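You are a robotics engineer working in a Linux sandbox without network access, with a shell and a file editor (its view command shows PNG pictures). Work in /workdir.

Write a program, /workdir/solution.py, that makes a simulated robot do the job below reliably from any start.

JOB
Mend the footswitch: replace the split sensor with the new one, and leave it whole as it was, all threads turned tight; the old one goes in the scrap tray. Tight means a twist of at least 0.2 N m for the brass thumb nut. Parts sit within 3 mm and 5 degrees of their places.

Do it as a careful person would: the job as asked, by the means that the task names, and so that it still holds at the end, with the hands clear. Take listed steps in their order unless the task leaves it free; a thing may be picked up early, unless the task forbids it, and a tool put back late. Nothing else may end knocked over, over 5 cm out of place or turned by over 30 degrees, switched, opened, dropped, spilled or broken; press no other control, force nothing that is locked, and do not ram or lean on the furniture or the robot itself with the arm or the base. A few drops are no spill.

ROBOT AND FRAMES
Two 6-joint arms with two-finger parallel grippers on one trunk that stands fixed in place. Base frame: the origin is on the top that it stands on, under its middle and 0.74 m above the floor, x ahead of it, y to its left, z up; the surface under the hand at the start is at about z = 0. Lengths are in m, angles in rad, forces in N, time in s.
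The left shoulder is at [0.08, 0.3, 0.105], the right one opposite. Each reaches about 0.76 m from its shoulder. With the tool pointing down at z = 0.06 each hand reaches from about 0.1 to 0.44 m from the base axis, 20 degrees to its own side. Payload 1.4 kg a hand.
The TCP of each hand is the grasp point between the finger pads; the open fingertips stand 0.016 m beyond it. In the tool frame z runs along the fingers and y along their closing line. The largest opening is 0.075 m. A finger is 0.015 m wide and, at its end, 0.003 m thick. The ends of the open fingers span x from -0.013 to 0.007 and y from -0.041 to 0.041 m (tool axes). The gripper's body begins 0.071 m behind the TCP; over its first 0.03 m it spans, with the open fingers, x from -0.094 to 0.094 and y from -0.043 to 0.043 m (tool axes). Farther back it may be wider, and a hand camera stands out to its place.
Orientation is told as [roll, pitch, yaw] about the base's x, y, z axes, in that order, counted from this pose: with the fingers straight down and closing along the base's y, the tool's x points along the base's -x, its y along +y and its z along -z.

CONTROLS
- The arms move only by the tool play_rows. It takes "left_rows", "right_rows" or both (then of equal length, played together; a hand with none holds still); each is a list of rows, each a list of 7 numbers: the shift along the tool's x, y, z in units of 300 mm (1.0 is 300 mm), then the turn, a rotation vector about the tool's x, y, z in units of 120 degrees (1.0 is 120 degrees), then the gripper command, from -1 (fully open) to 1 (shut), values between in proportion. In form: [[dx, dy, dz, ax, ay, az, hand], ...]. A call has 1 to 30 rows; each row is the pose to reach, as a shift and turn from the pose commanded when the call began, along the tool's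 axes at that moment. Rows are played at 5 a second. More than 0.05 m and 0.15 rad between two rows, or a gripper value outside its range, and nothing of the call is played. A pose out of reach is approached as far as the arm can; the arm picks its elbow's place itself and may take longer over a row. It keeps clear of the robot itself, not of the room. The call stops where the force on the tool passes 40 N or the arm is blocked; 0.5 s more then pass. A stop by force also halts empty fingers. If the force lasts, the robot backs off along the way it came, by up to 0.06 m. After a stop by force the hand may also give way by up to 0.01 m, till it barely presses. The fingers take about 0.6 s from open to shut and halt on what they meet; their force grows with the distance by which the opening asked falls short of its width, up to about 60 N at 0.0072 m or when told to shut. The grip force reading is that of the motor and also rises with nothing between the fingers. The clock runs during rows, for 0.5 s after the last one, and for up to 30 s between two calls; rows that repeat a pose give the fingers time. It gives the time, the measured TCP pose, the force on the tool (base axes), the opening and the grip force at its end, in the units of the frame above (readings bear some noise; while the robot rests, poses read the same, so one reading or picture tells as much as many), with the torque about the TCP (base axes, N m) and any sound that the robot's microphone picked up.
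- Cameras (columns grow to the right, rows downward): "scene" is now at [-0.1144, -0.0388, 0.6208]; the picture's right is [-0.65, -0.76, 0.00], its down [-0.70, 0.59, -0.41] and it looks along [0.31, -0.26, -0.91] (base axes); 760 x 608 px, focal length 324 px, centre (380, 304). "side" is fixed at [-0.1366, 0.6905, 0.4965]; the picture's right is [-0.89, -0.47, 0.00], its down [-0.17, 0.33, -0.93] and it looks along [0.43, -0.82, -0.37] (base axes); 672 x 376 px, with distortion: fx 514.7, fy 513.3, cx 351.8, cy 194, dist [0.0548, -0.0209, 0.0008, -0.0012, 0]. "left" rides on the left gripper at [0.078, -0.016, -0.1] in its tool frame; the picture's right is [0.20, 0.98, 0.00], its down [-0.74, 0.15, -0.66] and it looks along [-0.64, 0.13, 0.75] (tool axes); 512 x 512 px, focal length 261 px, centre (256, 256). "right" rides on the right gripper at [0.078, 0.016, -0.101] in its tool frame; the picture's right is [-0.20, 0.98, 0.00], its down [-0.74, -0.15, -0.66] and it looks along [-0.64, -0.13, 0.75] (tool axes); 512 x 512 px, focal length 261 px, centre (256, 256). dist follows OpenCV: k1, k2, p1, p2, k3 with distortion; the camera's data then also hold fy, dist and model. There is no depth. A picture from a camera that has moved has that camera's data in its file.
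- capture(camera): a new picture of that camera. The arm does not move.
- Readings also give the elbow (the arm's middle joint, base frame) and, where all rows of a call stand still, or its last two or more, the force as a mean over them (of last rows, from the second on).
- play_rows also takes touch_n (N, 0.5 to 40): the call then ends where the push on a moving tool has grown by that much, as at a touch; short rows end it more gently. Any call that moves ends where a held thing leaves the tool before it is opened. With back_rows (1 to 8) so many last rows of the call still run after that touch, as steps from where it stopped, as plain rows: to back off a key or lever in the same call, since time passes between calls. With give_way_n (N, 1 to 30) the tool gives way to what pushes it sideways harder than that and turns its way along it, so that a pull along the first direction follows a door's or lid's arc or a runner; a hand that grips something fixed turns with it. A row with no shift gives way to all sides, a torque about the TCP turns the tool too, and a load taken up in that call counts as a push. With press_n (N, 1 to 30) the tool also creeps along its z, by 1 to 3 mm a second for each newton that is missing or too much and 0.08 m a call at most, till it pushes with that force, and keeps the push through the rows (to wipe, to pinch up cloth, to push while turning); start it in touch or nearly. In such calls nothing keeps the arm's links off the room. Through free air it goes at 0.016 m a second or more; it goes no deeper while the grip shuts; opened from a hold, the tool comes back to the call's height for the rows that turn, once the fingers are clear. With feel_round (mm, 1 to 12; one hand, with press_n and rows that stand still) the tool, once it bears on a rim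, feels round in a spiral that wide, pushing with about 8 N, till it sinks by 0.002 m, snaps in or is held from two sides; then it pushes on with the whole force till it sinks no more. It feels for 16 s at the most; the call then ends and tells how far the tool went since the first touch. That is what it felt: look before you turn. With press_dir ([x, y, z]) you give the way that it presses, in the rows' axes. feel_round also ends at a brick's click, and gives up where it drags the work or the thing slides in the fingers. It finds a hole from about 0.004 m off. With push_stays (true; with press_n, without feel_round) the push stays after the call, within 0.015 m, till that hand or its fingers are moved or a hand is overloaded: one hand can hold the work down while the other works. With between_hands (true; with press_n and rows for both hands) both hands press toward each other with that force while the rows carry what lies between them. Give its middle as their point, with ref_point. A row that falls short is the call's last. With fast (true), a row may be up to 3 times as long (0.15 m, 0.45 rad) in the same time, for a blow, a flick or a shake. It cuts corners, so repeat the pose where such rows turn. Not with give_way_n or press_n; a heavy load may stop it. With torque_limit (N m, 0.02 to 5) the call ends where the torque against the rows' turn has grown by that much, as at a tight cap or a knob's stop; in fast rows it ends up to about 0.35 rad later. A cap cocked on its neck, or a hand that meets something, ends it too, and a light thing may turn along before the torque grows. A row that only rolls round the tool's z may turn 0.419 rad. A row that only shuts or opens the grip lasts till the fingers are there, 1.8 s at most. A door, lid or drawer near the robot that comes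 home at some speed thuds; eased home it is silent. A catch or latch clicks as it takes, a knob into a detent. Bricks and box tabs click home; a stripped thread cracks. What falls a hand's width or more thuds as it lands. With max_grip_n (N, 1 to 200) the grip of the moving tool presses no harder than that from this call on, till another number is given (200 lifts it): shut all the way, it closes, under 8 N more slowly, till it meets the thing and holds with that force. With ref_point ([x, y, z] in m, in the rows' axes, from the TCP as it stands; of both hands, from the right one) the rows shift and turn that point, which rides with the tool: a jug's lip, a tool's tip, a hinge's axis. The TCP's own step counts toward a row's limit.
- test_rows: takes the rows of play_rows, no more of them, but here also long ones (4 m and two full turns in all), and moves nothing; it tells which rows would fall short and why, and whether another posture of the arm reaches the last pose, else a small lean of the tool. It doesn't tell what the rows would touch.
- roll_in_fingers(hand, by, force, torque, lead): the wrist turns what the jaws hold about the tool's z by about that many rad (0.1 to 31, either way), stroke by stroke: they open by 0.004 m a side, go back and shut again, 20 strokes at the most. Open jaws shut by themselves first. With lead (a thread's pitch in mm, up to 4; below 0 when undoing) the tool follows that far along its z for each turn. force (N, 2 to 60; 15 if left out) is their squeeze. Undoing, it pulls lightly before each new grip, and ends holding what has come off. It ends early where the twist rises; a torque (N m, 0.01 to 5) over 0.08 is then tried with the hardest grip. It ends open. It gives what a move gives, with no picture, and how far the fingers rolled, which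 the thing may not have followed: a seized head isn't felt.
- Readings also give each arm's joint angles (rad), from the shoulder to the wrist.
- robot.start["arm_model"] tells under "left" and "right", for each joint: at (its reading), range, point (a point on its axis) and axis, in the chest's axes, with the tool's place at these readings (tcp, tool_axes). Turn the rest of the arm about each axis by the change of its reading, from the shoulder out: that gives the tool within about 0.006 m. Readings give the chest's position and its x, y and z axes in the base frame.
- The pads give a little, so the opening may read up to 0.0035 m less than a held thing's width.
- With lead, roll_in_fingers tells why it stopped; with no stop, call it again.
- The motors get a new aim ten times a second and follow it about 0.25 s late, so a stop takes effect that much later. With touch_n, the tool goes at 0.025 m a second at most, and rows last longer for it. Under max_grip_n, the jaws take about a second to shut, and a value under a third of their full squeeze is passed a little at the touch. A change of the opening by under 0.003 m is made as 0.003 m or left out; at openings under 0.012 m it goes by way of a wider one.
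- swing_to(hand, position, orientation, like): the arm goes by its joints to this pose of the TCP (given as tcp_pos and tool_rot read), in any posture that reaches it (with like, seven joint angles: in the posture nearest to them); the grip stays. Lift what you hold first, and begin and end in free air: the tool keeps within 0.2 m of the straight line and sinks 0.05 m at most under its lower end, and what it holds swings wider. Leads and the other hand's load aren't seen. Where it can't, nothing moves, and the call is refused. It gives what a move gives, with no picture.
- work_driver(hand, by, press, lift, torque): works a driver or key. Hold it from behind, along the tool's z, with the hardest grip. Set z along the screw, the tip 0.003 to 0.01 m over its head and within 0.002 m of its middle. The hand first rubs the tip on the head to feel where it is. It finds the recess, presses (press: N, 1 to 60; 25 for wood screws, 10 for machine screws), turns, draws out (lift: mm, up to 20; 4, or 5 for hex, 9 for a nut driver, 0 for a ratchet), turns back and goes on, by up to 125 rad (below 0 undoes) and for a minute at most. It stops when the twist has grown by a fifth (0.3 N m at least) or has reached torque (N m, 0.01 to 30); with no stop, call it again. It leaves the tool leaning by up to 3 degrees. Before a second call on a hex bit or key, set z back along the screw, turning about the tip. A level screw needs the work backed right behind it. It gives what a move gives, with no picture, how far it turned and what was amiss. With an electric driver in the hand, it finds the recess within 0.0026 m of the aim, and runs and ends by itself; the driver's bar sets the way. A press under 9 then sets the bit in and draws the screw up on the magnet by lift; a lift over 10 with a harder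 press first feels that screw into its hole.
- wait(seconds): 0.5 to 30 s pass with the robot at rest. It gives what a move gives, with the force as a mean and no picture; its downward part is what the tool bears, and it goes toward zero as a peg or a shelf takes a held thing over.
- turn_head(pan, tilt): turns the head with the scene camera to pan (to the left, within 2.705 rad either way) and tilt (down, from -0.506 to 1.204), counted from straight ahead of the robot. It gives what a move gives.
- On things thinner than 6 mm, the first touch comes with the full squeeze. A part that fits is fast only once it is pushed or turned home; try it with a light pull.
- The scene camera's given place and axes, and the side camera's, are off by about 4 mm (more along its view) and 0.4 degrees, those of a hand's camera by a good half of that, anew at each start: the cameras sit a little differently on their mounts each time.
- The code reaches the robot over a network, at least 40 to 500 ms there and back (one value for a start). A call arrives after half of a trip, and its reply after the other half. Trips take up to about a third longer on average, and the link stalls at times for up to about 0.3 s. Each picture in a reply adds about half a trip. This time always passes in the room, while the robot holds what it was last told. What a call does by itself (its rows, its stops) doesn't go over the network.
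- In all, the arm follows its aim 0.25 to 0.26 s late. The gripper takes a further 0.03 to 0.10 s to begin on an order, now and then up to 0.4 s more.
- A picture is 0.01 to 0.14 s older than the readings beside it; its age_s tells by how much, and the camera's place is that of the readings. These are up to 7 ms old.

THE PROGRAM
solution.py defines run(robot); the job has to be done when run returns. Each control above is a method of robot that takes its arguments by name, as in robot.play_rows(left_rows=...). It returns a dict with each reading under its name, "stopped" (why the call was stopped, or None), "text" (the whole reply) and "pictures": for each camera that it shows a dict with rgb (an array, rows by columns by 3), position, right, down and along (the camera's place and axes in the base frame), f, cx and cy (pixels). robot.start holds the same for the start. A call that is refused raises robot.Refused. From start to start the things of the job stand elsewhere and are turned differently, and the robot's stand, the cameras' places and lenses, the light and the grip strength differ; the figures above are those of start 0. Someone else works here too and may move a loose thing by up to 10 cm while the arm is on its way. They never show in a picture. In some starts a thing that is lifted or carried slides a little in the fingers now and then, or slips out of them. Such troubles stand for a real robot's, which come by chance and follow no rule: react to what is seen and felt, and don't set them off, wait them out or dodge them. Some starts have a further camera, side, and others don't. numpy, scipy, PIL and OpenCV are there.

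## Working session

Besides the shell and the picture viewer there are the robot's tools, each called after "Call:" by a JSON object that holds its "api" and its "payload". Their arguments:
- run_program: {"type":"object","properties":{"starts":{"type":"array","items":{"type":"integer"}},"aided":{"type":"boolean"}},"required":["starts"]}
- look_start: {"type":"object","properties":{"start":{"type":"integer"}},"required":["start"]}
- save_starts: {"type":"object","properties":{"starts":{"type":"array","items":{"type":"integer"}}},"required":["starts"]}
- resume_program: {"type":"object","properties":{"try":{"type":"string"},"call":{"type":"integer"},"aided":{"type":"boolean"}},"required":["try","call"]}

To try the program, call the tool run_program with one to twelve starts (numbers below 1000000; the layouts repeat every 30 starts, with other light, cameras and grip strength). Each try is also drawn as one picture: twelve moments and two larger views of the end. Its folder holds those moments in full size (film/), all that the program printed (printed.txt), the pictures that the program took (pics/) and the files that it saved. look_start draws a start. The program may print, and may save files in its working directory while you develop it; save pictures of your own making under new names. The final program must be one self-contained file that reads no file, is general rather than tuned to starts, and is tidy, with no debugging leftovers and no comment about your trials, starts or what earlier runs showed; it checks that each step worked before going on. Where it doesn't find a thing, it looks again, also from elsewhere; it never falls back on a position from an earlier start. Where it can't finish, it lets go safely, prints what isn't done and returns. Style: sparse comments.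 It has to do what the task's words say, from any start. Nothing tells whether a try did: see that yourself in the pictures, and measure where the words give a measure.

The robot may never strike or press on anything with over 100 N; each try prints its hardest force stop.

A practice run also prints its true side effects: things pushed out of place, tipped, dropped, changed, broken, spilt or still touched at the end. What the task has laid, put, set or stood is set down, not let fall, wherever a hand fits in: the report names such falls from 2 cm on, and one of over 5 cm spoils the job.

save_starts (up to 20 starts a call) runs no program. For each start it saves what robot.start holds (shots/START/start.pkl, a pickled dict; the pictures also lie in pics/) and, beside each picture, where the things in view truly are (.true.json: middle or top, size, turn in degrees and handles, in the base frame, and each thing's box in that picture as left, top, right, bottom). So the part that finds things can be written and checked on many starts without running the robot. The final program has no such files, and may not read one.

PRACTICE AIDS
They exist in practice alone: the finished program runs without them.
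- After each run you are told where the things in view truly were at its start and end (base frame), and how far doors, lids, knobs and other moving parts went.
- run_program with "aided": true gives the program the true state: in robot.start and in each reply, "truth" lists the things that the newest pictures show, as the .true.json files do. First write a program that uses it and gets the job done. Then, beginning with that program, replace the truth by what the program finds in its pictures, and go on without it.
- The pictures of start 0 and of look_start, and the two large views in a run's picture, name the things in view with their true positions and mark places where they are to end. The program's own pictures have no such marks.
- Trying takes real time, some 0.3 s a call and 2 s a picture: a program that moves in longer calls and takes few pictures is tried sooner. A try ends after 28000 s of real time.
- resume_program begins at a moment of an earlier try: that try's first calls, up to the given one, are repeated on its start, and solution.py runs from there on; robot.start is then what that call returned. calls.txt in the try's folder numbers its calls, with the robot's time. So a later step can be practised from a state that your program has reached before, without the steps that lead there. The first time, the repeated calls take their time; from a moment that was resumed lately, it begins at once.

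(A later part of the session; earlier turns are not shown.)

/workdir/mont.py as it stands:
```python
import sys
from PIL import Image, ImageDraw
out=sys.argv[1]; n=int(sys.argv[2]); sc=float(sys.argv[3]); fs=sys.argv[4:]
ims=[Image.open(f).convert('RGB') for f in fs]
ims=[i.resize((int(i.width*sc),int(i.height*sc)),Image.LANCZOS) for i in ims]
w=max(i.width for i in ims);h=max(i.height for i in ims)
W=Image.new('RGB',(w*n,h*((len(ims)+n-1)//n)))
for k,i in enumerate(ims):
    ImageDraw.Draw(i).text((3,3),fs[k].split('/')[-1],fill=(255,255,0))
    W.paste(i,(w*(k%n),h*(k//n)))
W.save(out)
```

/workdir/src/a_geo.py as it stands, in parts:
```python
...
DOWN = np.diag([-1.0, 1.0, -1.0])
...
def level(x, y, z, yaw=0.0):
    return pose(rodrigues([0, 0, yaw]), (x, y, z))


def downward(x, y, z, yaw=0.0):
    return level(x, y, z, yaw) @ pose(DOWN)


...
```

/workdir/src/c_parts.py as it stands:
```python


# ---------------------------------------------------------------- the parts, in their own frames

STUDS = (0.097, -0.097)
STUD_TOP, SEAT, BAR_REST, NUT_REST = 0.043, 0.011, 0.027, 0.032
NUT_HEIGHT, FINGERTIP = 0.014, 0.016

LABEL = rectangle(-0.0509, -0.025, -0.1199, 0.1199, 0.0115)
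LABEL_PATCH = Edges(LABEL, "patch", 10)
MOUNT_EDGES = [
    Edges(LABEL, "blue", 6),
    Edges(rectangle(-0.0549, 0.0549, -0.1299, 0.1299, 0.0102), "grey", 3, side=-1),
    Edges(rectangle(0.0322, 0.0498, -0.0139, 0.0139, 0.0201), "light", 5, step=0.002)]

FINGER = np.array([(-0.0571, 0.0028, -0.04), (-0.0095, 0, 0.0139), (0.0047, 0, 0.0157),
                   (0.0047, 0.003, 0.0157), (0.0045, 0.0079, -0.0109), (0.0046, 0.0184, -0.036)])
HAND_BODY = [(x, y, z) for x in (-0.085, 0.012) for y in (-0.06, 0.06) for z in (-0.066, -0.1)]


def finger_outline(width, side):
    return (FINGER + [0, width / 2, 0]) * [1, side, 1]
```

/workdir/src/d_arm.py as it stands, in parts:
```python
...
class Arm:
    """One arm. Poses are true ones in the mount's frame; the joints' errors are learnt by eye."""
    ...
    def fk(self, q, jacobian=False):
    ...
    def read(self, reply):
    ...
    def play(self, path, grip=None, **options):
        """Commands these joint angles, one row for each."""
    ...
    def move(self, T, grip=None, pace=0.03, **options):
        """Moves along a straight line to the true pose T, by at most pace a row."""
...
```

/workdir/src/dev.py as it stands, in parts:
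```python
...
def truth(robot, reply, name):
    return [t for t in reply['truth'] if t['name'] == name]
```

Call:
{"api": "run_program", "payload": {"starts": [0], "aided": true}}

```text
start 0: the program ran to its end; ended at 235 s after 22 calls; force stops 0; side effects: none; picture: runs/007_start0/film.png
truly, at the start (base frame, m): sensor middle [0.256, 0.031, 0.008], turned 166.0 degrees; red pressure bar middle [0.257, -0.29, 0.037], turned -90.0 degrees; brass thumb nut middle [0.257, -0.193, 0.039], turned -90.0 degrees; brass thumb nut middle [0.257, -0.387, 0.039], turned -90.0 degrees; split sensor middle [0.257, -0.29, 0.019], turned -90.0 degrees; scrap tray top [0.225, -0.55, 0.004], turned -101.0 degrees; yellow lead middle [0.344, 0.29, 0.003]; red lead middle [0.344, 0.36, 0.003]; green lead middle [0.344, 0.22, 0.003]; sensor mount middle [0.257, -0.29, 0.022], turned -90.0 degrees; teal t-shirt middle [0.53, -0.166, 0.046], its own corners (two of the hem, then the upper outer ends) [[0.629, -0.209, 0.002], [0.597, -0.19, 0.002], [0.627, -0.127, 0.031], [0.626, -0.14, 0.004]], the middle of its top edge [0.472, -0.145, 0.079], 13% lying open; yellow jack plug middle [0.217, 0.312, 0.007], turned -96.0 degrees; yellow jack plug middle [0.217, 0.268, 0.007], turned -114.0 degrees; red jack plug middle [0.217, 0.338, 0.007], turned -95.0 degrees; green jack plug middle [0.217, 0.242, 0.007], turned -111.0 degrees; red jack plug middle [0.217, 0.382, 0.007], turned -95.0 degrees
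truly, at the end (base frame, m): sensor middle [0.256, 0.031, 0.008], turned 166.0 degrees; red pressure bar middle [0.257, -0.29, 0.037], turned -90.0 degrees; brass thumb nut middle [0.257, -0.193, 0.043], turned 22.0 degrees; brass thumb nut middle [0.257, -0.387, 0.039], turned -90.0 degrees; split sensor middle [0.257, -0.29, 0.019], turned -90.0 degrees; scrap tray top [0.225, -0.55, 0.004], turned -101.0 degrees; sensor mount middle [0.257, -0.29, 0.022], turned -90.0 degrees; yellow lead middle [0.344, 0.29, 0.003]; red lead middle [0.344, 0.36, 0.003]; green lead middle [0.344, 0.22, 0.003]; yellow jack plug middle [0.217, 0.312, 0.007], turned -96.0 degrees; yellow jack plug middle [0.217, 0.268, 0.007], turned -114.0 degrees; red jack plug middle [0.217, 0.338, 0.007], turned -95.0 degrees; green jack plug middle [0.217, 0.242, 0.007], turned -111.0 degrees; red jack plug middle [0.217, 0.382, 0.007], turned -95.0 degrees; green jack plug middle [0.217, 0.198, 0.007], turned -101.0 degrees
 pic 1
  7s play r 9  [-1.2 95.3 75.3|0.1 0.2 -0.6] aim-q [ 8.  6. -5. -2.  3. -3.] w45.1 F [-0.4, 0.0, 1.5]  
  sight [-2.5 94.6 75.5|-0.1 0.3 -0.7] was [-1.2 95.3 75.3|0.1 0.2 -0.6] (266, 296)
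  pic 2
  8s play r 3  [1.6 97.7 53.8|0.2 -0.3 -0.3] aim-q [ 1.  3. 11. -9.  0. -4.] w45.1 F [0.2, 0.5, 0.2]  
  sight [1.4 97.7 54.0|0.2 -0.4 -0.4] was [1.6 97.7 53.8|0.2 -0.3 -0.3] (230, 262)
  pic 3
  9s play r 1  [1.5 97.7 53.9|0.3 -0.5 -0.4] aim-q [ 1.  7.  8. -6.  1. -5.] w45.1 F [0.1, 0.0, 0.5]  
  sight [1.4 97.7 54.0|0.3 -0.5 -0.4] was [1.5 97.7 53.9|0.3 -0.5 -0.4] (234, 262)
  pic 4
  11s play r 2 {'max_grip_n': 15} [0.4 96.5 52.7|-0.1 -0.4 -0.2] aim-q [ 0.  7.  3. -5. -5. -3.] w26.4 F [0.2, 1.1, -0.1]  
  sight [0.5 96.7 52.6|-0.1 -0.4 -0.1] was [0.4 96.5 52.7|-0.1 -0.4 -0.2] (234, 268)
  pic 5
[ -8.54 -11.     6.57 -11.78 -19.54  -8.24   2.39   1.15   2.49   2.22  -0.84  -0.37   1.23  -0.05   0.78]
80.5 ['fingers rolled: -8.552', 'strokes: 4'] [-0.8 96.6 52.2|-0.5 0.2 127.5] 0.075 [0.702, -0.141, 0.0, 2.253, 1.037, 1.592, -1.525]
  sight [0.8 96.2 51.9|-0.3 0.5 127.4] was [-0.8 96.6 52.2|-0.5 0.2 127.5] (168, 207)
  pic 6
[{'name': 'brass thumb nut', 'centre': [0.257, -0.193, 0.041], 'size': [0.027, 0.026, 0.014], 'yaw': 35.0, 'tilt': 0, 'foot_top_z': [0.034, 0.048]}, {'name': 'brass thumb nut', 'centre': [0.257, -0.387, 0.039], 'size': [0.027, 0.026, 0.014], 'yaw': -90.0, 'tilt': 0, 'foot_top_z': [0.032, 0.046]}]
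156.3 ['fingers rolled: -9.425', 'strokes: 4'] [0.5 96.7 56.3|-0.7 -0.1 124.2] 0.0746 [0.698, -0.145, 0.0, 2.238, 1.047, 1.585, -1.471]
  sight [0.5 96.7 56.0|-0.7 -0.1 124.1] was [0.5 96.7 56.3|-0.7 -0.1 124.2] (171, 206)
  pic 7
[{'name': 'brass thumb nut', 'centre': [0.257, -0.193, 0.042], 'size': [0.027, 0.026, 0.014], 'yaw': -157.0, 'tilt': 0, 'foot_top_z': [0.035, 0.049]}, {'name': 'brass thumb nut', 'centre': [0.257, -0.387, 0.039], 'size': [0.027, 0.026, 0.014], 'yaw': -90.0, 'tilt': 0, 'foot_top_z': [0.032, 0.046]}]
235.2 ['fingers rolled: -9.599', 'strokes: 4'] [-0.0 96.7 60.6|-0.9 -0.7 130.4] 0.075 [0.691, -0.175, 0.0, 2.241, 1.072, 1.573, -1.59]
  sight [0.5 96.7 60.7|-0.9 -0.6 130.3] was [-0.0 96.7 60.6|-0.9 -0.7 130.4] (182, 211)
  pic 8
[{'name': 'brass thumb nut', 'centre': [0.257, -0.193, 0.043], 'size': [0.027, 0.026, 0.014], 'yaw': 22.0, 'tilt': 0, 'foot_top_z': [0.036, 0.05]}, {'name': 'brass thumb nut', 'centre': [0.257, -0.387, 0.039], 'size': [0.027, 0.026, 0.014], 'yaw': -90.0, 'tilt': 0, 'foot_top_z': [0.032, 0.046]}]
```

```bash
cd /workdir; ls -l --time-style=full-iso solution.py runs/007_start0/film.png; head -8 runs/007_start0/printed.txt; d=runs/007_start0/pics; python3 mont.py pics/a.png 3 1.2 $(ls $d/*_right.png | tail -6)
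```

```text
-rw-r--r-- 1 agent agent 871929 1970-01-01 00:00:00.000000000 +0000 runs/007_start0/film.png
-rw-r--r-- 1 agent agent  18630 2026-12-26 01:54:00.001315533 +0000 solution.py
  2s play r 5  [17.1 -0.3 129.4|0.0 0.0 0.2] aim-q [ 1. -8.  5.  3.  0.  5.] w75.0 F [1.3, 0.7, 1.1]  
eye [-1.77 -0.38  1.05  0.38 -0.1  -0.52] 129 146
  sight [15.7 -1.0 129.7|1.4 -0.9 0.1] was [17.1 -0.3 129.4|0.0 0.0 0.2] (357, 383)
  pic 0
  4s play r 9  [1.0 49.2 100.6|0.1 0.2 -68.7] aim-q [ 7. -2.  4. -0.  4.  7.] w75.0 F [2.7, -0.9, 1.2]  
  sight [1.6 50.5 100.6|0.1 0.0 -68.7] was [1.0 49.2 100.6|0.1 0.2 -68.7] (324, 380)
  pic 1
  7s play r 9  [-1.2 95.3 75.3|0.1 0.2 -0.6] aim-q [ 8.  6. -5. -2.  3. -3.] w45.1 F [-0.4, 0.0, 1.5]  
```

View /workdir/pics/a.png

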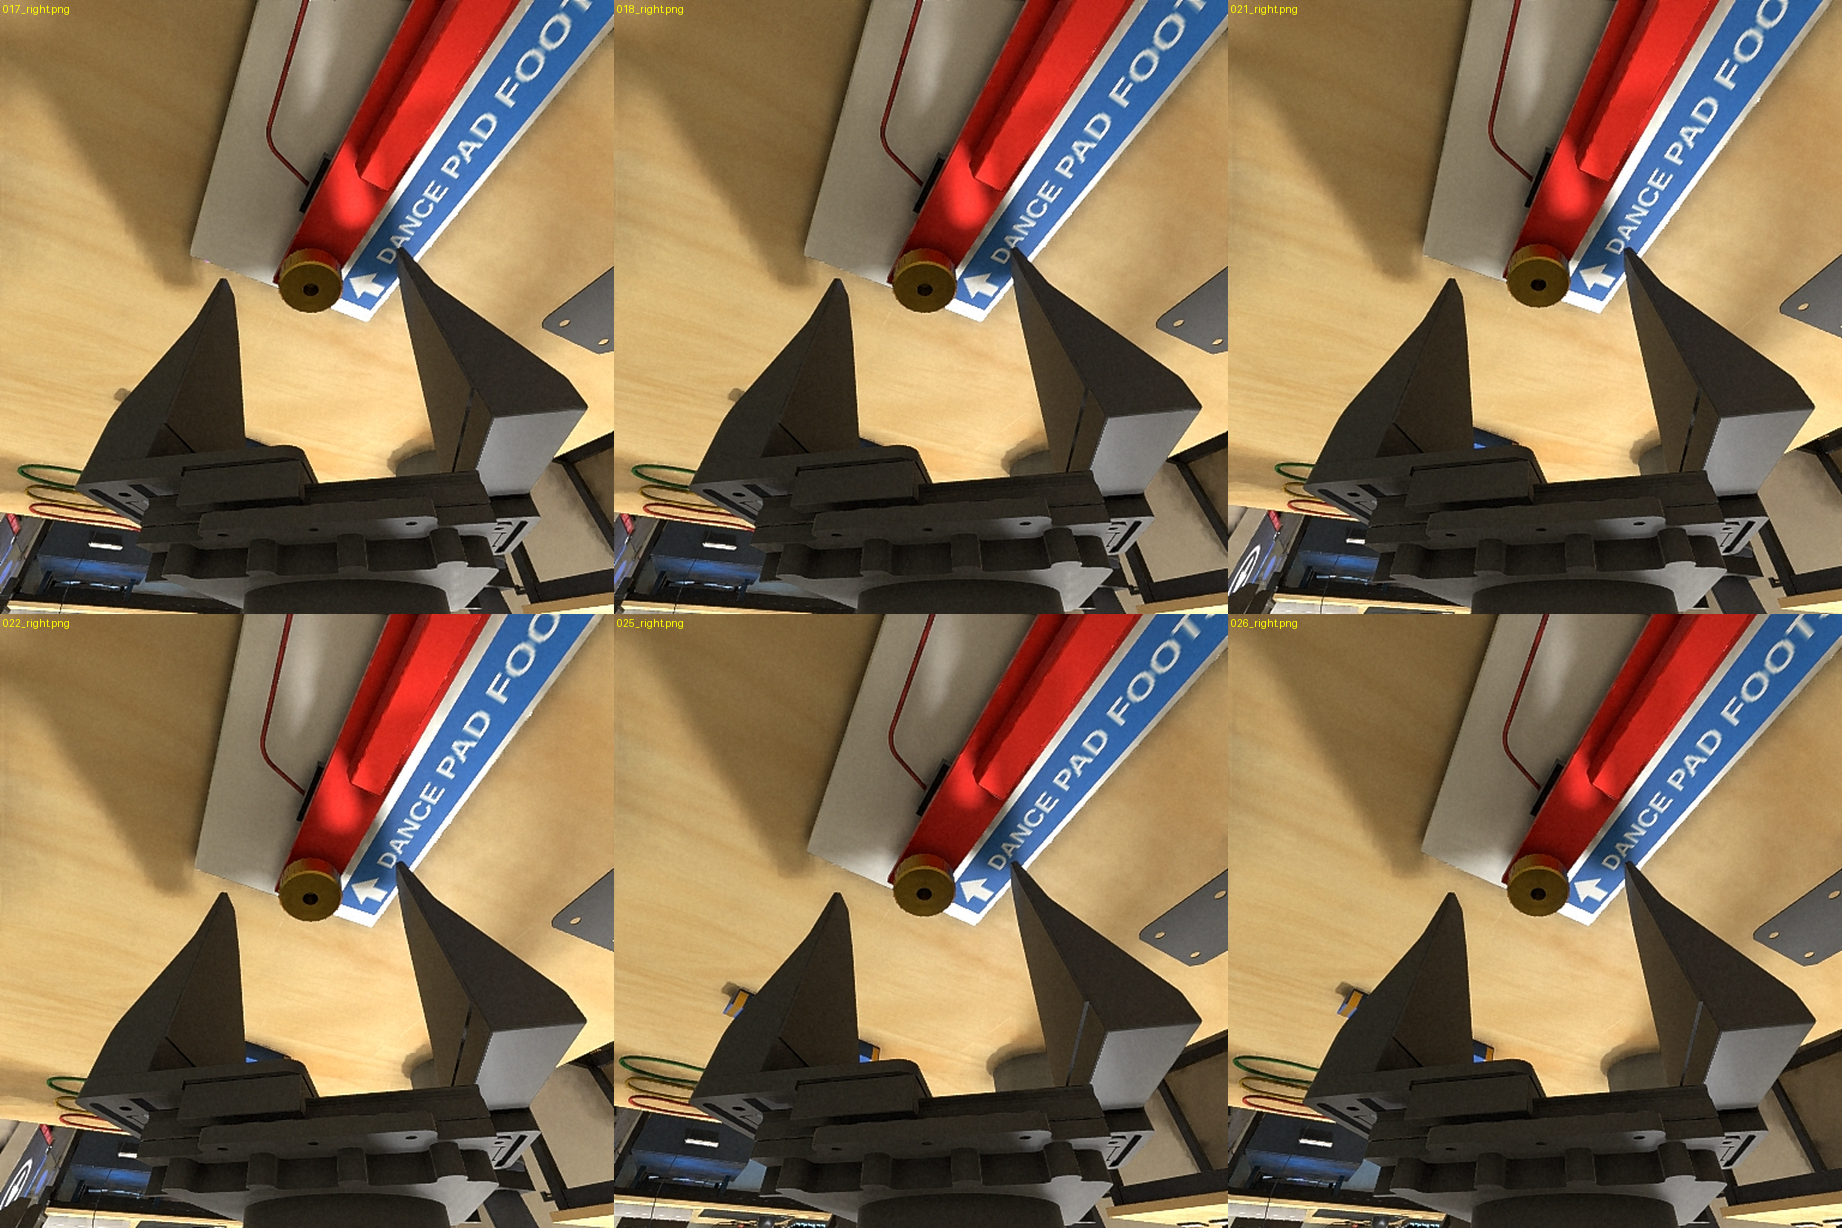

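```bash
cd /workdir; cat > kv.py <<'E'
import sys,pickle,cv2,numpy as np
# usage: kv.py run x0 y0 x1 y1 scale cols n1 n2 ...
run=sys.argv[1]; x0,y0,x1,y1=map(int,sys.argv[2:6]); sc=float(sys.argv[6]); cols=int(sys.argv[7]); ims=[]
for n in sys.argv[8:]:
    r,n=(n.split(':') if ':' in n else (run,n))
    k=pickle.load(open(f'runs/{r}/k{int(n):03d}.pkl','rb'))
    im=cv2.resize(np.ascontiguousarray(k['rgb'][y0:y1,x0:x1,::-1]),None,fx=sc,fy=sc,interpolation=cv2.INTER_CUBIC if sc>1 else cv2.INTER_AREA)
    cv2.putText(im,n,(5,20),0,.7,(0,255,0),2); ims.append(im)
while len(ims)%cols: ims.append(ims[0]*0)
cv2.imwrite('pics/a.png',np.vstack([np.hstack(ims[i:i+cols]) for i in range(0,len(ims),cols)]))
E
ls runs/007_start0; python3 kv.py 007_start0 196 170 316 290 5 3 4 5 8
```

```text
calls.txt
film
film.png
k
k000.pkl
k001.pkl
k002.pkl
k003.pkl
k004.pkl
k005.pkl
k006.pkl
k007.pkl
k008.pkl
pics
printed.txt
solution.py
```

View /workdir/pics/a.png

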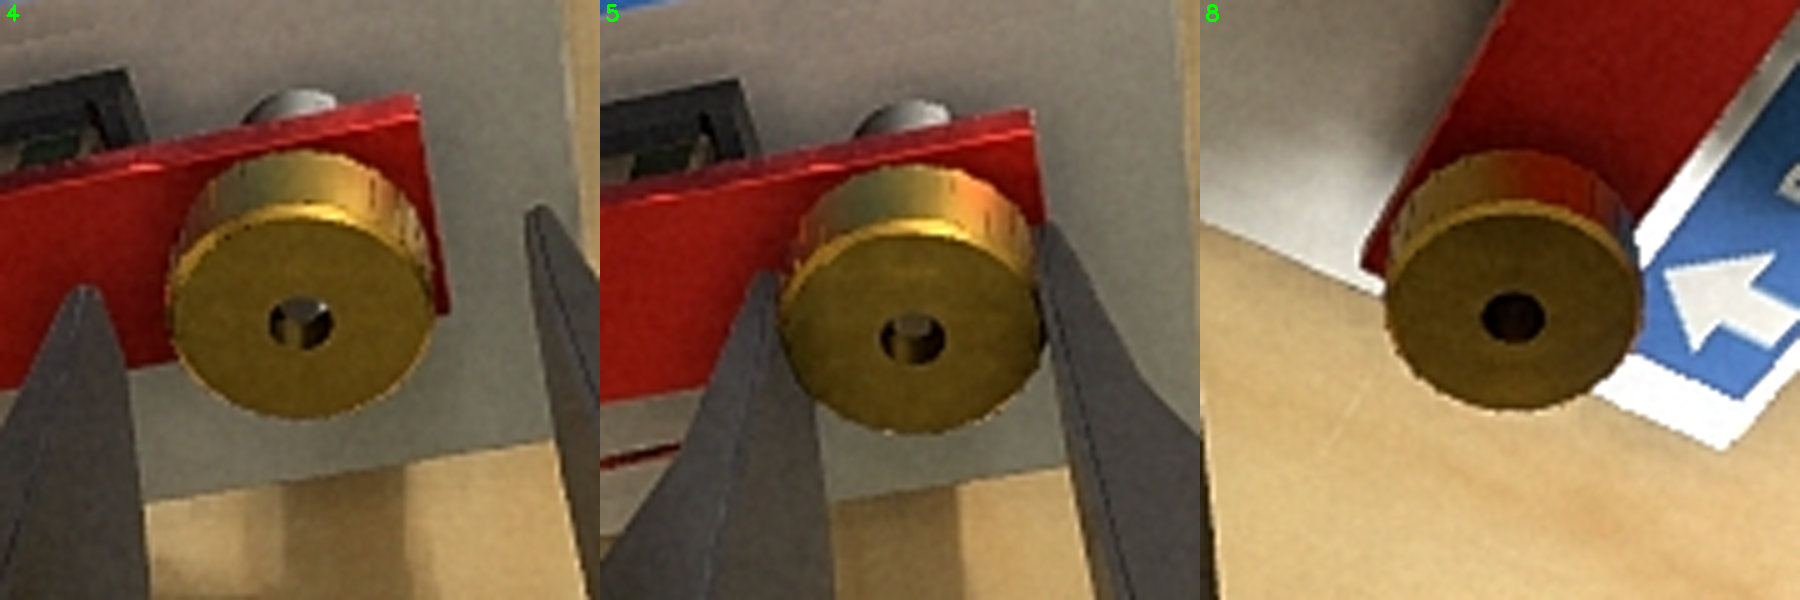

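```bash
cd /workdir; cat > src/x2.py <<'E'

def run(robot):
    m = truth(robot, robot.start, 'sensor mount')[0]['centre']
    arm = Arm(robot, 'right' if m[1] < -0.1 else 'left', level(m[0], m[1], 0))
    global note
    old = note
    arm.move(downward(0.0, 0, 0.10))
    note = lambda *a: None
    q0 = arm.aim.copy(); sg = np.array([1, 1, -1, 1, 1, 1])
    def go(k, n=1):
        a = arm.aim.copy(); b = q0 + sg * k * 0.001
        arm.play([a + (b - a) * (i + 1) / n for i in range(n)])
        print(k, n, ((arm.q - q0) * sg * 1000).round(1), ((arm.aim - arm.q) * sg * 1000).round(1), arm.reply[arm.hand + '_wrist_force'])
    for k, n in [(-40, 3), (0, 3), (2, 1), (4, 1), (6, 1), (8, 1), (10, 1), (10, 1), (15, 1), (20, 1), (30, 1), (30, 4), (25, 1), (20, 1), (15, 1), (10, 1), (5, 1), (0, 1), (-2, 1), (-4, 1), (-6, 1), (-40, 8), (0, 8), (-40, 1), (0, 1)]:
        go(k, n)
    T = arm.fk(q0)
    arm.read(robot.swing_to(hand=arm.hand, position=[float(x) for x in T[:3, 3]], orientation=[float(x) for x in Rotation.from_matrix(T[:3, :3] @ DOWN).as_euler('xyz')]))
    arm.aim = q0.copy(); print('swung', (arm.q - q0) * sg * 1000)
    for k, n in [(0, 2), (-40, 8), (0, 8)]:
        go(k, n)
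    for y in STUDS:
        arm.move(downward(0, y, 0.075, 0 if arm.hand == 'right' else -1))
        for s in (1, -1):
            r = robot.test_rows(**{arm.hand + '_rows': [[0, 0, 0.02 / .3, 0, 0, s * a / 2.094, -1] for a in np.arange(1, 27) * 0.1]})
            print(y, s, {k: v for k, v in r.items() if k != 'truth'})
E
cat src/a_geo.py src/b_edges.py src/c_parts.py src/d_arm.py src/dev.py src/x2.py > solution.py
```

```text
(no output)
```

Call:
{"api": "run_program", "payload": {"starts": [0,11], "aided": true}}

```text
start 0: the program ran to its end; ended at 34 s after 36 calls; force stops 0; side effects: none; picture: runs/008_start0/film.png
truly, at the start (base frame, m): sensor middle [0.256, 0.031, 0.008], turned 166.0 degrees; red pressure bar middle [0.257, -0.29, 0.037], turned -90.0 degrees; brass thumb nut middle [0.257, -0.193, 0.039], turned -90.0 degrees; brass thumb nut middle [0.257, -0.387, 0.039], turned -90.0 degrees; split sensor middle [0.257, -0.29, 0.019], turned -90.0 degrees; scrap tray top [0.225, -0.55, 0.004], turned -101.0 degrees; yellow lead middle [0.344, 0.29, 0.003]; red lead middle [0.344, 0.36, 0.003]; green lead middle [0.344, 0.22, 0.003]; sensor mount middle [0.257, -0.29, 0.022], turned -90.0 degrees; teal t-shirt middle [0.53, -0.166, 0.046], its own corners (two of the hem, then the upper outer ends) [[0.629, -0.209, 0.002], [0.597, -0.19, 0.002], [0.627, -0.127, 0.031], [0.626, -0.14, 0.004]], the middle of its top edge [0.472, -0.145, 0.079], 13% lying open; yellow jack plug middle [0.217, 0.312, 0.007], turned -96.0 degrees; yellow jack plug middle [0.217, 0.268, 0.007], turned -114.0 degrees; red jack plug middle [0.217, 0.338, 0.007], turned -95.0 degrees; green jack plug middle [0.217, 0.242, 0.007],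 turned -111.0 degrees; red jack plug middle [0.217, 0.382, 0.007], turned -95.0 degrees
truly, at the end (base frame, m): sensor middle [0.256, 0.031, 0.008], turned 166.0 degrees; red pressure bar middle [0.257, -0.29, 0.037], turned -90.0 degrees; brass thumb nut middle [0.257, -0.193, 0.039], turned -90.0 degrees; brass thumb nut middle [0.257, -0.387, 0.039], turned -90.0 degrees; split sensor middle [0.257, -0.29, 0.019], turned -90.0 degrees; scrap tray top [0.225, -0.55, 0.004], turned -101.0 degrees; sensor mount middle [0.257, -0.29, 0.022], turned -90.0 degrees; yellow lead middle [0.344, 0.29, 0.003]; red lead middle [0.344, 0.36, 0.003]; green lead middle [0.344, 0.22, 0.003]; scrap tray middle [0.225, -0.55, 0.014], turned -101.0 degrees; yellow jack plug middle [0.217, 0.312, 0.007], turned -96.0 degrees; yellow jack plug middle [0.217, 0.268, 0.007], turned -114.0 degrees; red jack plug middle [0.217, 0.338, 0.007], turned -95.0 degrees; green jack plug middle [0.217, 0.242, 0.007], turned -111.0 degrees; empty drink can middle [0.052, -0.47, 0.058], turned -15.0 degrees
 24.6 24.3 25.9 17.3 23.1] [-0.1 -4.6 -4.3 -5.9  2.7 -3.1] [1.9, -0.1, 0.7]
15 1 [19.4 23.9 24.1 22.4 17.6 21.4] [-4.4 -8.9 -9.1 -7.4 -2.6 -6.4] [0.8, 0.5, 0.5]
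10 1 [15.8 21.8 18.6 16.9 15.8 19.8] [ -5.8 -11.8  -8.6  -6.9  -5.8  -9.8] [1.9, 0.6, 0.3]
5 1 [ 7.6 17.5 13.4 10.4  8.2 11.6] [ -2.6 -12.5  -8.4  -5.4  -3.2  -6.6] [1.9, 0.1, 0.9]
0 1 [ 5.9  0.4 -3.7 -3.8  5.  10.9] [ -5.9  -0.4   3.7   3.8  -5.  -10.9] [0.7, 0.1, 0.7]
-2 1 [ 5.5 -0.  -4.  -3.7  5.  10.5] [ -7.5  -2.    2.    1.7  -7.  -12.5] [0.3, 0.8, 0.6]
-4 1 [ 5.5 -0.  -4.  -3.7  5.  10.5] [ -9.5  -4.    0.   -0.3  -9.  -14.5] [2.1, 0.6, 0.5]
-6 1 [ 1.4  0.2 -3.5 -3.3  7.   6.4] [ -7.4  -6.2  -2.5  -2.7 -13.  -12.4] [0.5, 1.0, 0.1]
-40 8 [-31.3 -36.7 -38.1 -38.8 -34.6 -31.3] [-8.7 -3.3 -1.9 -1.2 -5.4 -8.7] [-0.9, 1.1, -0.1]
0 8 [-10.   -5.9 -10.5  -8.9 -10.9 -14. ] [10.   5.9 10.5  8.9 10.9 14. ] [-0.9, 0.0, -0.1]
-40 1 [-36.  -33.9 -35.2 -40.4 -34.8 -36. ] [-4.  -6.1 -4.8  0.4 -5.2 -4. ] [1.0, 0.7, 0.8]
0 1 [-2.6 -3.7 -6.  -2.3  0.  -3.6] [ 2.6  3.7  6.   2.3 -0.   3.6] [-0.3, -0.3, -1.0]
swung [-4.09 -4.6  -6.04 -1.51 -2.   -4.09]
0 2 [-1.7 -4.1 -5.6 -1.5  0.  -2.7] [ 1.7  4.1  5.6  1.5 -0.   2.7] [-1.0, -0.7, -0.7]
-40 8 [-31.3 -32.4 -33.6 -36.3 -30.8 -35.3] [-8.7 -7.6 -6.4 -3.7 -9.2 -4.7] [0.9, 0.3, 0.5]
0 8 [-6.3 -8.  -8.1 -3.3 -6.9 -8.3] [6.3 8.  8.1 3.3 6.9 8.3] [-1.3, -0.4, -0.6]
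0.097 1 {'stopped': None, 'text': 'right hand would fall short: row 18, 19, 20, 21, 22, 23, 24, 25, 26 (row 18: joint 6 at its end (1 is at the shoulder); short by 0.002 m and 0.052 rad; no clear posture reaches the last pose from here)', 'right hand would fall short': 'row 18, 19, 20, 21, 22, 23, 24, 25, 26 (row 18: joint 6 at its end (1 is at the shoulder); short by 0.002 m and 0.052 rad; no clear posture reaches the last pose from here)', 'pictures': {}}
0.097 -1 {'stopped': None, 'text': 'every row is in reach', 'every row is in reach': '', 'pictures': {}}
-0.097 1 {'stopped': None, 'text': 'every row is in reach', 'every row is in reach': '', 'pictures': {}}
-0.097 -1 {'stopped': None, 'text': 'right hand would fall short: row 19, 20, 21, 22, 23, 24, 25, 26 (row 19: joint 6 at its end (1 is at the shoulder); short by 0.001 m and 0.07 rad; no clear posture reaches the last pose from here)', 'right hand would fall short': 'row 19, 20, 21, 22, 23, 24, 25, 26 (row 19: joint 6 at its end (1 is at the shoulder); short by 0.001 m and 0.07 rad; no clear posture reaches the last pose from here)', 'pictures': {}}

start 11: the program ran to its end; ended at 46 s after 36 calls; force stops 0; side effects: none; picture: runs/008_start11/film.png
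truly, at the start (base frame, m): sensor middle [0.224, 0.315, 0.008], turned 4.0 degrees; red pressure bar middle [0.207, 0.06, 0.037], turned -90.0 degrees; brass thumb nut middle [0.207, 0.157, 0.039], turned -90.0 degrees; brass thumb nut middle [0.207, -0.037, 0.039], turned -90.0 degrees; split sensor middle [0.207, 0.06, 0.019], turned -90.0 degrees; scrap tray top [0.204, -0.206, 0.004], turned -97.0 degrees; teal t-shirt middle [0.48, 0.184, 0.046], its own corners (two of the hem, then the upper outer ends) [[0.579, 0.141, 0.002], [0.547, 0.16, 0.002], [0.577, 0.223, 0.031], [0.576, 0.21, 0.004]], the middle of its top edge [0.422, 0.205, 0.079], 13% lying open; scrap tray middle [0.204, -0.206, 0.014], turned -97.0 degrees; footswitch leaflet middle [0.423, -0.142, 0.133], turned -88.0 degrees; blue lead middle [0.294, -0.545, 0.003]; blue jack plug middle [0.167, -0.523, 0.007], turned 94.0 degrees; green lead middle [0.294, 0.57, 0.003]; blue jack plug middle [0.167, -0.567, 0.007], turned -94.0 degrees; sensor mount middle [0.207, 0.06, 0.022], turned -90.0 degrees; green jack plug middle [0.167, 0.548, 0.007], turned -101.0 degrees; empty drink can middle [0.002, -0.12, 0.058], turned -15.0 degrees
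truly, at the end (base frame, m): sensor middle [0.224, 0.315, 0.008], turned 4.0 degrees; red pressure bar middle [0.207, 0.06, 0.037], turned -90.0 degrees; brass thumb nut middle [0.207, 0.157, 0.039], turned -90.0 degrees; brass thumb nut middle [0.207, -0.037, 0.039], turned -90.0 degrees; split sensor middle [0.207, 0.06, 0.019], turned -90.0 degrees; scrap tray top [0.204, -0.206, 0.004], turned -97.0 degrees; sensor mount middle [0.207, 0.06, 0.022], turned -90.0 degrees; scrap tray middle [0.204, -0.206, 0.014], turned -97.0 degrees; footswitch leaflet middle [0.423, -0.142, 0.133], turned -88.0 degrees; empty drink can middle [0.002, -0.12, 0.058], turned -15.0 degrees; blue lead middle [0.294, -0.545, 0.003]; blue jack plug middle [0.167, -0.523, 0.007], turned 94.0 degrees; blue jack plug middle [0.167, -0.567, 0.007], turned -94.0 degrees; teal t-shirt middle [0.48, 0.184, 0.046], its own corners (two of the hem, then the upper outer ends) [[0.579, 0.141, 0.002], [0.547, 0.16, 0.002], [0.577, 0.223, 0.031], [0.576, 0.21, 0.004]], the middle of its top edge [0.422, 0.205, 0.079], 13% lying open
-1.6, 0.7]
-40 8 [-34.4 -31.7 -35.5 -37.  -32.  -29.8] [ -5.6  -8.3  -4.5  -3.   -8.  -10.2] [0.3, -2.1, 0.3]
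0 8 [-2.9 -7.1 -6.5 -4.9 -4.4 -4.9] [2.9 7.1 6.5 4.9 4.4 4.9] [-0.7, 1.4, -1.1]
-40 1 [-35.9 -24.6 -28.2 -31.9 -36.1 -35.2] [ -4.1 -15.4 -11.8  -8.1  -3.9  -4.8] [1.5, -2.2, 1.1]
0 1 [-6.1 -6.5 -5.3  0.8 -2.8 -8.1] [ 6.1  6.5  5.3 -0.8  2.8  8.1] [-0.7, 2.0, -0.3]
swung [-5.41 -7.69 -6.72 -0.88 -4.07 -7.4 ]
0 2 [-5.4 -7.7 -6.7 -0.9 -4.1 -7.4] [5.4 7.7 6.7 0.9 4.1 7.4] [-0.4, 1.7, -0.7]
-40 8 [-36.2 -33.4 -39.3 -38.5 -34.3 -33.5] [-3.8 -6.6 -0.7 -1.5 -5.7 -6.5] [0.7, -2.0, 0.3]
0 8 [-4.3 -6.7 -6.9 -2.7 -4.7 -6.2] [4.3 6.7 6.9 2.7 4.7 6.2] [-1.5, 2.2, -0.7]
0.097 1 {'stopped': None, 'text': 'left hand would fall short: row 21, 22, 23, 24, 25, 26 (row 21: joint 6 at its end (1 is at the shoulder); short by 0.001 m and 0.07 rad; no clear posture reaches the last pose from here)', 'left hand would fall short': 'row 21, 22, 23, 24, 25, 26 (row 21: joint 6 at its end (1 is at the shoulder); short by 0.001 m and 0.07 rad; no clear posture reaches the last pose from here)', 'pictures': {}}
0.097 -1 {'stopped': None, 'text': 'left hand would fall short: row 26 (row 26: joint 6 at its end (1 is at the shoulder); short by 0.002 m and 0.122 rad; no clear posture reaches the last pose from here; it does with the tool turned by [-0.262, 0.0, 0.0] rad about the base axes)', 'left hand would fall short': 'row 26 (row 26: joint 6 at its end (1 is at the shoulder); short by 0.002 m and 0.122 rad; no clear posture reaches the last pose from here; it does with the tool turned by [-0.262, 0.0, 0.0] rad about the base axes)', 'pictures': {}}
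-0.097 1 {'stopped': None, 'text': 'left hand would fall short: row 24, 25, 26 (row 24: joint 6 at its end (1 is at the shoulder); short by 0.0 m and 0.07 rad; no clear posture reaches the last pose from here)', 'left hand would fall short': 'row 24, 25, 26 (row 24: joint 6 at its end (1 is at the shoulder); short by 0.0 m and 0.07 rad; no clear posture reaches the last pose from here)', 'pictures': {}}
-0.097 -1 {'stopped': None, 'text': 'left hand would fall short: row 21, 22, 23, 24, 25, 26 (row 21: joint 6 at its end (1 is at the shoulder); short by 0.001 m and 0.105 rad; no clear posture reaches the last pose from here)', 'left hand would fall short': 'row 21, 22, 23, 24, 25, 26 (row 21: joint 6 at its end (1 is at the shoulder); short by 0.001 m and 0.105 rad; no clear posture reaches the last pose from here)', 'pictures': {}}
```

```bash
cd /workdir; cut -c1-420 runs/008_start0/printed.txt; head -32 runs/008_start11/printed.txt | cut -c1-200
```

```text
  2s play r 5  [1.0 -0.4 100.2|0.0 0.1 0.3] aim-q [ 1. -5.  5. -1.  0.  6.] w75.0 F [1.3, 0.7, 1.0]  
-40 3 [-33.1 -29.3 -32.8 -33.8 -30.7 -31.1] [ -6.9 -10.7  -7.2  -6.2  -9.3  -8.9] [1.6, 0.9, 0.4]
0 3 [-2.2 -2.6 -5.4 -1.  -3.1 -3.2] [2.2 2.6 5.4 1.  3.1 3.2] [-0.8, -0.4, 0.4]
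2 1 [-1.8 -2.2 -4.7 -0.6 -3.1 -2.8] [3.8 4.2 6.7 2.6 5.1 4.8] [-0.4, -0.7, -0.9]
4 1 [-1.8 -2.2 -4.7 -0.6 -3.1 -2.8] [5.8 6.2 8.7 4.6 7.1 6.8] [-1.7, -0.2, 0.2]
6 1 [-0.1 -1.3 -4.3 -1.1 -3.1 -1.1] [ 6.1  7.3 10.3  7.1  9.1  7.1] [-1.2, -0.4, -0.1]
8 1 [ 0.5  4.2  0.   2.8 -2.3 -3.5] [ 7.5  3.8  8.   5.2 10.3 11.5] [-1.0, -0.7, -0.5]
10 1 [10.5  3.5 -0.2  3.7  6.7  6.5] [-0.5  6.5 10.2  6.3  3.3  3.5] [0.4, -1.2, -0.4]
10 1 [10.5  3.5 -0.2  3.7  6.7  6.5] [-0.5  6.5 10.2  6.3  3.3  3.5] [-0.3, -1.1, -0.3]
15 1 [11.2  9.2  4.8 12.   8.1 12.2] [ 3.8  5.8 10.2  3.   6.9  2.8] [-2.1, -0.4, -1.6]
20 1 [16.1 10.6  9.4 16.7 15.  18.1] [ 3.9  9.4 10.6  3.3  5.   1.9] [-0.8, -0.8, -0.2]
30 1 [25.4 23.3 23.5 28.7 22.1 25.4] [4.6 6.7 6.5 1.3 7.9 4.6] [-1.6, -0.3, -0.4]
30 4 [25.4 23.7 23.8 28.7 22.1 25.4] [4.6 6.3 6.2 1.3 7.9 4.6] [-0.7, -1.0, 0.2]
25 1 [24.5 24.4 24.5 28.6 22.2 24.5] [ 0.5  0.6  0.5 -3.6  2.8  0.5] [-0.3, -0.4, 0.1]
20 1 [20.1 24.6 24.3 25.9 17.3 23.1] [-0.1 -4.6 -4.3 -5.9  2.7 -3.1] [1.9, -0.1, 0.7]
15 1 [19.4 23.9 24.1 22.4 17.6 21.4] [-4.4 -8.9 -9.1 -7.4 -2.6 -6.4] [0.8, 0.5, 0.5]
10 1 [15.8 21.8 18.6 16.9 15.8 19.8] [ -5.8 -11.8  -8.6  -6.9  -5.8  -9.8] [1.9, 0.6, 0.3]
5 1 [ 7.6 17.5 13.4 10.4  8.2 11.6] [ -2.6 -12.5  -8.4  -5.4  -3.2  -6.6] [1.9, 0.1, 0.9]
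0 1 [ 5.9  0.4 -3.7 -3.8  5.  10.9] [ -5.9  -0.4   3.7   3.8  -5.  -10.9] [0.7, 0.1, 0.7]
-2 1 [ 5.5 -0.  -4.  -3.7  5.  10.5] [ -7.5  -2.    2.    1.7  -7.  -12.5] [0.3, 0.8, 0.6]
-4 1 [ 5.5 -0.  -4.  -3.7  5.  10.5] [ -9.5  -4.    0.   -0.3  -9.  -14.5] [2.1, 0.6, 0.5]
-6 1 [ 1.4  0.2 -3.5 -3.3  7.   6.4] [ -7.4  -6.2  -2.5  -2.7 -13.  -12.4] [0.5, 1.0, 0.1]
-40 8 [-31.3 -36.7 -38.1 -38.8 -34.6 -31.3] [-8.7 -3.3 -1.9 -1.2 -5.4 -8.7] [-0.9, 1.1, -0.1]
0 8 [-10.   -5.9 -10.5  -8.9 -10.9 -14. ] [10.   5.9 10.5  8.9 10.9 14. ] [-0.9, 0.0, -0.1]
-40 1 [-36.  -33.9 -35.2 -40.4 -34.8 -36. ] [-4.  -6.1 -4.8  0.4 -5.2 -4. ] [1.0, 0.7, 0.8]
0 1 [-2.6 -3.7 -6.  -2.3  0.  -3.6] [ 2.6  3.7  6.   2.3 -0.   3.6] [-0.3, -0.3, -1.0]
swung [-4.09 -4.6  -6.04 -1.51 -2.   -4.09]
0 2 [-1.7 -4.1 -5.6 -1.5  0.  -2.7] [ 1.7  4.1  5.6  1.5 -0.   2.7] [-1.0, -0.7, -0.7]
-40 8 [-31.3 -32.4 -33.6 -36.3 -30.8 -35.3] [-8.7 -7.6 -6.4 -3.7 -9.2 -4.7] [0.9, 0.3, 0.5]
0 8 [-6.3 -8.  -8.1 -3.3 -6.9 -8.3] [6.3 8.  8.1 3.3 6.9 8.3] [-1.3, -0.4, -0.6]
0.097 1 {'stopped': None, 'text': 'right hand would fall short: row 18, 19, 20, 21, 22, 23, 24, 25, 26 (row 18: joint 6 at its end (1 is at the shoulder); short by 0.002 m and 0.052 rad; no clear posture reaches the last pose from here)', 'right hand would fall short': 'row 18, 19, 20, 21, 22, 23, 24, 25, 26 (row 18: joint 6 at its end (1 is at the shoulder); short by 0.002 m and 0.052 rad; no clear posture reaches t
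0.097 -1 {'stopped': None, 'text': 'every row is in reach', 'every row is in reach': '', 'pictures': {}}
-0.097 1 {'stopped': None, 'text': 'every row is in reach', 'every row is in reach': '', 'pictures': {}}
-0.097 -1 {'stopped': None, 'text': 'right hand would fall short: row 19, 20, 21, 22, 23, 24, 25, 26 (row 19: joint 6 at its end (1 is at the shoulder); short by 0.001 m and 0.07 rad; no clear posture reaches the last pose from here)', 'right hand would fall short': 'row 19, 20, 21, 22, 23, 24, 25, 26 (row 19: joint 6 at its end (1 is at the shoulder); short by 0.001 m and 0.07 rad; no clear posture reaches the last 
  3s play l 11  [-2.0 3.5 99.3|0.2 0.6 -0.2] aim-q [  5.   5. -11.  -5.   6.   8.] w74.9 F [-1.2, 3.7, -2.0]  
-40 3 [-32.7 -29.6 -32.3 -33.7 -33.  -34.1] [ -7.3 -10.4  -7.7  -6.3  -7.   -5.9] [1.6, -3.0, 0.3]
0 3 [-5.6 -7.5 -9.2 -5.5 -8.1 -3.6] [5.6 7.5 9.2 5.5 8.1 3.6] [-0.5, 1.5, -0.3]
2 1 [-0.2 -2.4 -3.1 -0.2 -2.2 -0.2] [2.2 4.4 5.1 2.2 4.2 2.2] [-1.7, 2.0, -0.9]
4 1 [ 0.4 -3.3 -3.8 -1.2 -0.6  0.4] [3.6 7.3 7.8 5.2 4.6 3.6] [-1.0, 1.1, -0.9]
6 1 [ 0.7 -1.1 -1.2  2.7 -0.3  0.6] [5.3 7.1 7.2 3.3 6.3 5.4] [-1.0, 1.5, -0.9]
8 1 [ 0.7 -1.1 -1.2  2.7 -0.3  0.6] [7.3 9.1 9.2 5.3 8.3 7.4] [0.0, 1.1, -0.3]
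10 1 [6.7 3.6 2.2 3.8 7.9 4.8] [3.3 6.4 7.8 6.2 2.1 5.2] [-1.4, 2.0, -0.4]
10 1 [7.1 4.1 3.2 4.3 7.9 5.2] [2.9 5.9 6.8 5.7 2.1 4.8] [-1.3, 1.1, -0.8]
15 1 [7.8 6.4 3.7 4.7 8.4 5.9] [ 7.2  8.6 11.3 10.3  6.6  9.1] [-1.0, 1.1, -0.4]
20 1 [14.  13.8 10.9 16.5 12.6 10.1] [6.  6.2 9.1 3.5 7.4 9.9] [-0.8, 1.7, -1.4]
30 1 [23.6 22.9 18.2 22.3 25.6 20.1] [ 6.4  7.1 11.8  7.7  4.4  9.9] [-0.6, 1.2, -0.9]
30 4 [22.9 22.  17.2 20.6 24.5 19.3] [ 7.1  8.  12.8  9.4  5.5 10.7] [-0.5, 1.7, -1.0]
25 1 [20.5 23.2 18.7 22.1 22.8 20.8] [4.5 1.8 6.3 2.9 2.2 4.2] [0.1, 0.8, -0.3]
20 1 [18.4 23.  17.7 18.1 20.4 18.7] [ 1.6 -3.   2.3  1.9 -0.4  1.3] [0.1, -0.8, -0.8]
15 1 [17.4 23.5 18.3 18.2 20.4 19.7] [-2.4 -8.5 -3.3 -3.2 -5.4 -4.7] [1.2, -0.9, 0.0]
10 1 [15.5 18.6 11.6  9.2 15.  17.6] [-5.5 -8.6 -1.6  0.8 -5.  -7.6] [0.0, -1.7, 1.2]
5 1 [ 8.3 11.1  5.5  5.7 11.4 12.4] [-3.3 -6.1 -0.5 -0.7 -6.4 -7.4] [0.2, -2.1, 0.2]
0 1 [ 7.1  8.1  4.9  2.6  7.1 11.2] [ -7.1  -8.1  -4.9  -2.6  -7.1 -11.2] [1.0, -2.1, 0.5]
-2 1 [ 6.9  7.9  4.2  2.2  7.1 11. ] [ -8.9  -9.9  -6.2  -4.2  -9.1 -13. ] [0.7, -2.1, 0.8]
-4 1 [3.3 7.9 5.  1.7 8.7 7.3] [ -7.3 -11.9  -9.   -5.7 -12.7 -11.3] [0.4, -1.7, -0.2]
-6 1 [-5.3  9.7  5.8 -2.  -2.3 -0.3] [ -0.7 -15.7 -11.8  -4.   -3.7  -5.7] [0.6, -1.6, 0.7]
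-40 8 [-34.4 -31.7 -35.5 -37.  -32.  -29.8] [ -5.6  -8.3  -4.5  -3.   -8.  -10.2] [0.3, -2.1, 0.3]
0 8 [-2.9 -7.1 -6.5 -4.9 -4.4 -4.9] [2.9 7.1 6.5 4.9 4.4 4.9] [-0.7, 1.4, -1.1]
-40 1 [-35.9 -24.6 -28.2 -31.9 -36.1 -35.2] [ -4.1 -15.4 -11.8  -8.1  -3.9  -4.8] [1.5, -2.2, 1.1]
0 1 [-6.1 -6.5 -5.3  0.8 -2.8 -8.1] [ 6.1  6.5  5.3 -0.8  2.8  8.1] [-0.7, 2.0, -0.3]
swung [-5.41 -7.69 -6.72 -0.88 -4.07 -7.4 ]
0 2 [-5.4 -7.7 -6.7 -0.9 -4.1 -7.4] [5.4 7.7 6.7 0.9 4.1 7.4] [-0.4, 1.7, -0.7]
-40 8 [-36.2 -33.4 -39.3 -38.5 -34.3 -33.5] [-3.8 -6.6 -0.7 -1.5 -5.7 -6.5] [0.7, -2.0, 0.3]
0 8 [-4.3 -6.7 -6.9 -2.7 -4.7 -6.2] [4.3 6.7 6.9 2.7 4.7 6.2] [-1.5, 2.2, -0.7]
0.097 1 {'stopped': None, 'text': 'left hand would fall short: row 21, 22, 23, 24, 25, 26 (row 21: joint 6 at its end (1 is at the shoulder); short by 0.001 m and 0.07 rad; no clear posture reaches th
0.097 -1 {'stopped': None, 'text': 'left hand would fall short: row 26 (row 26: joint 6 at its end (1 is at the shoulder); short by 0.002 m and 0.122 rad; no clear posture reaches the last pose from h
```

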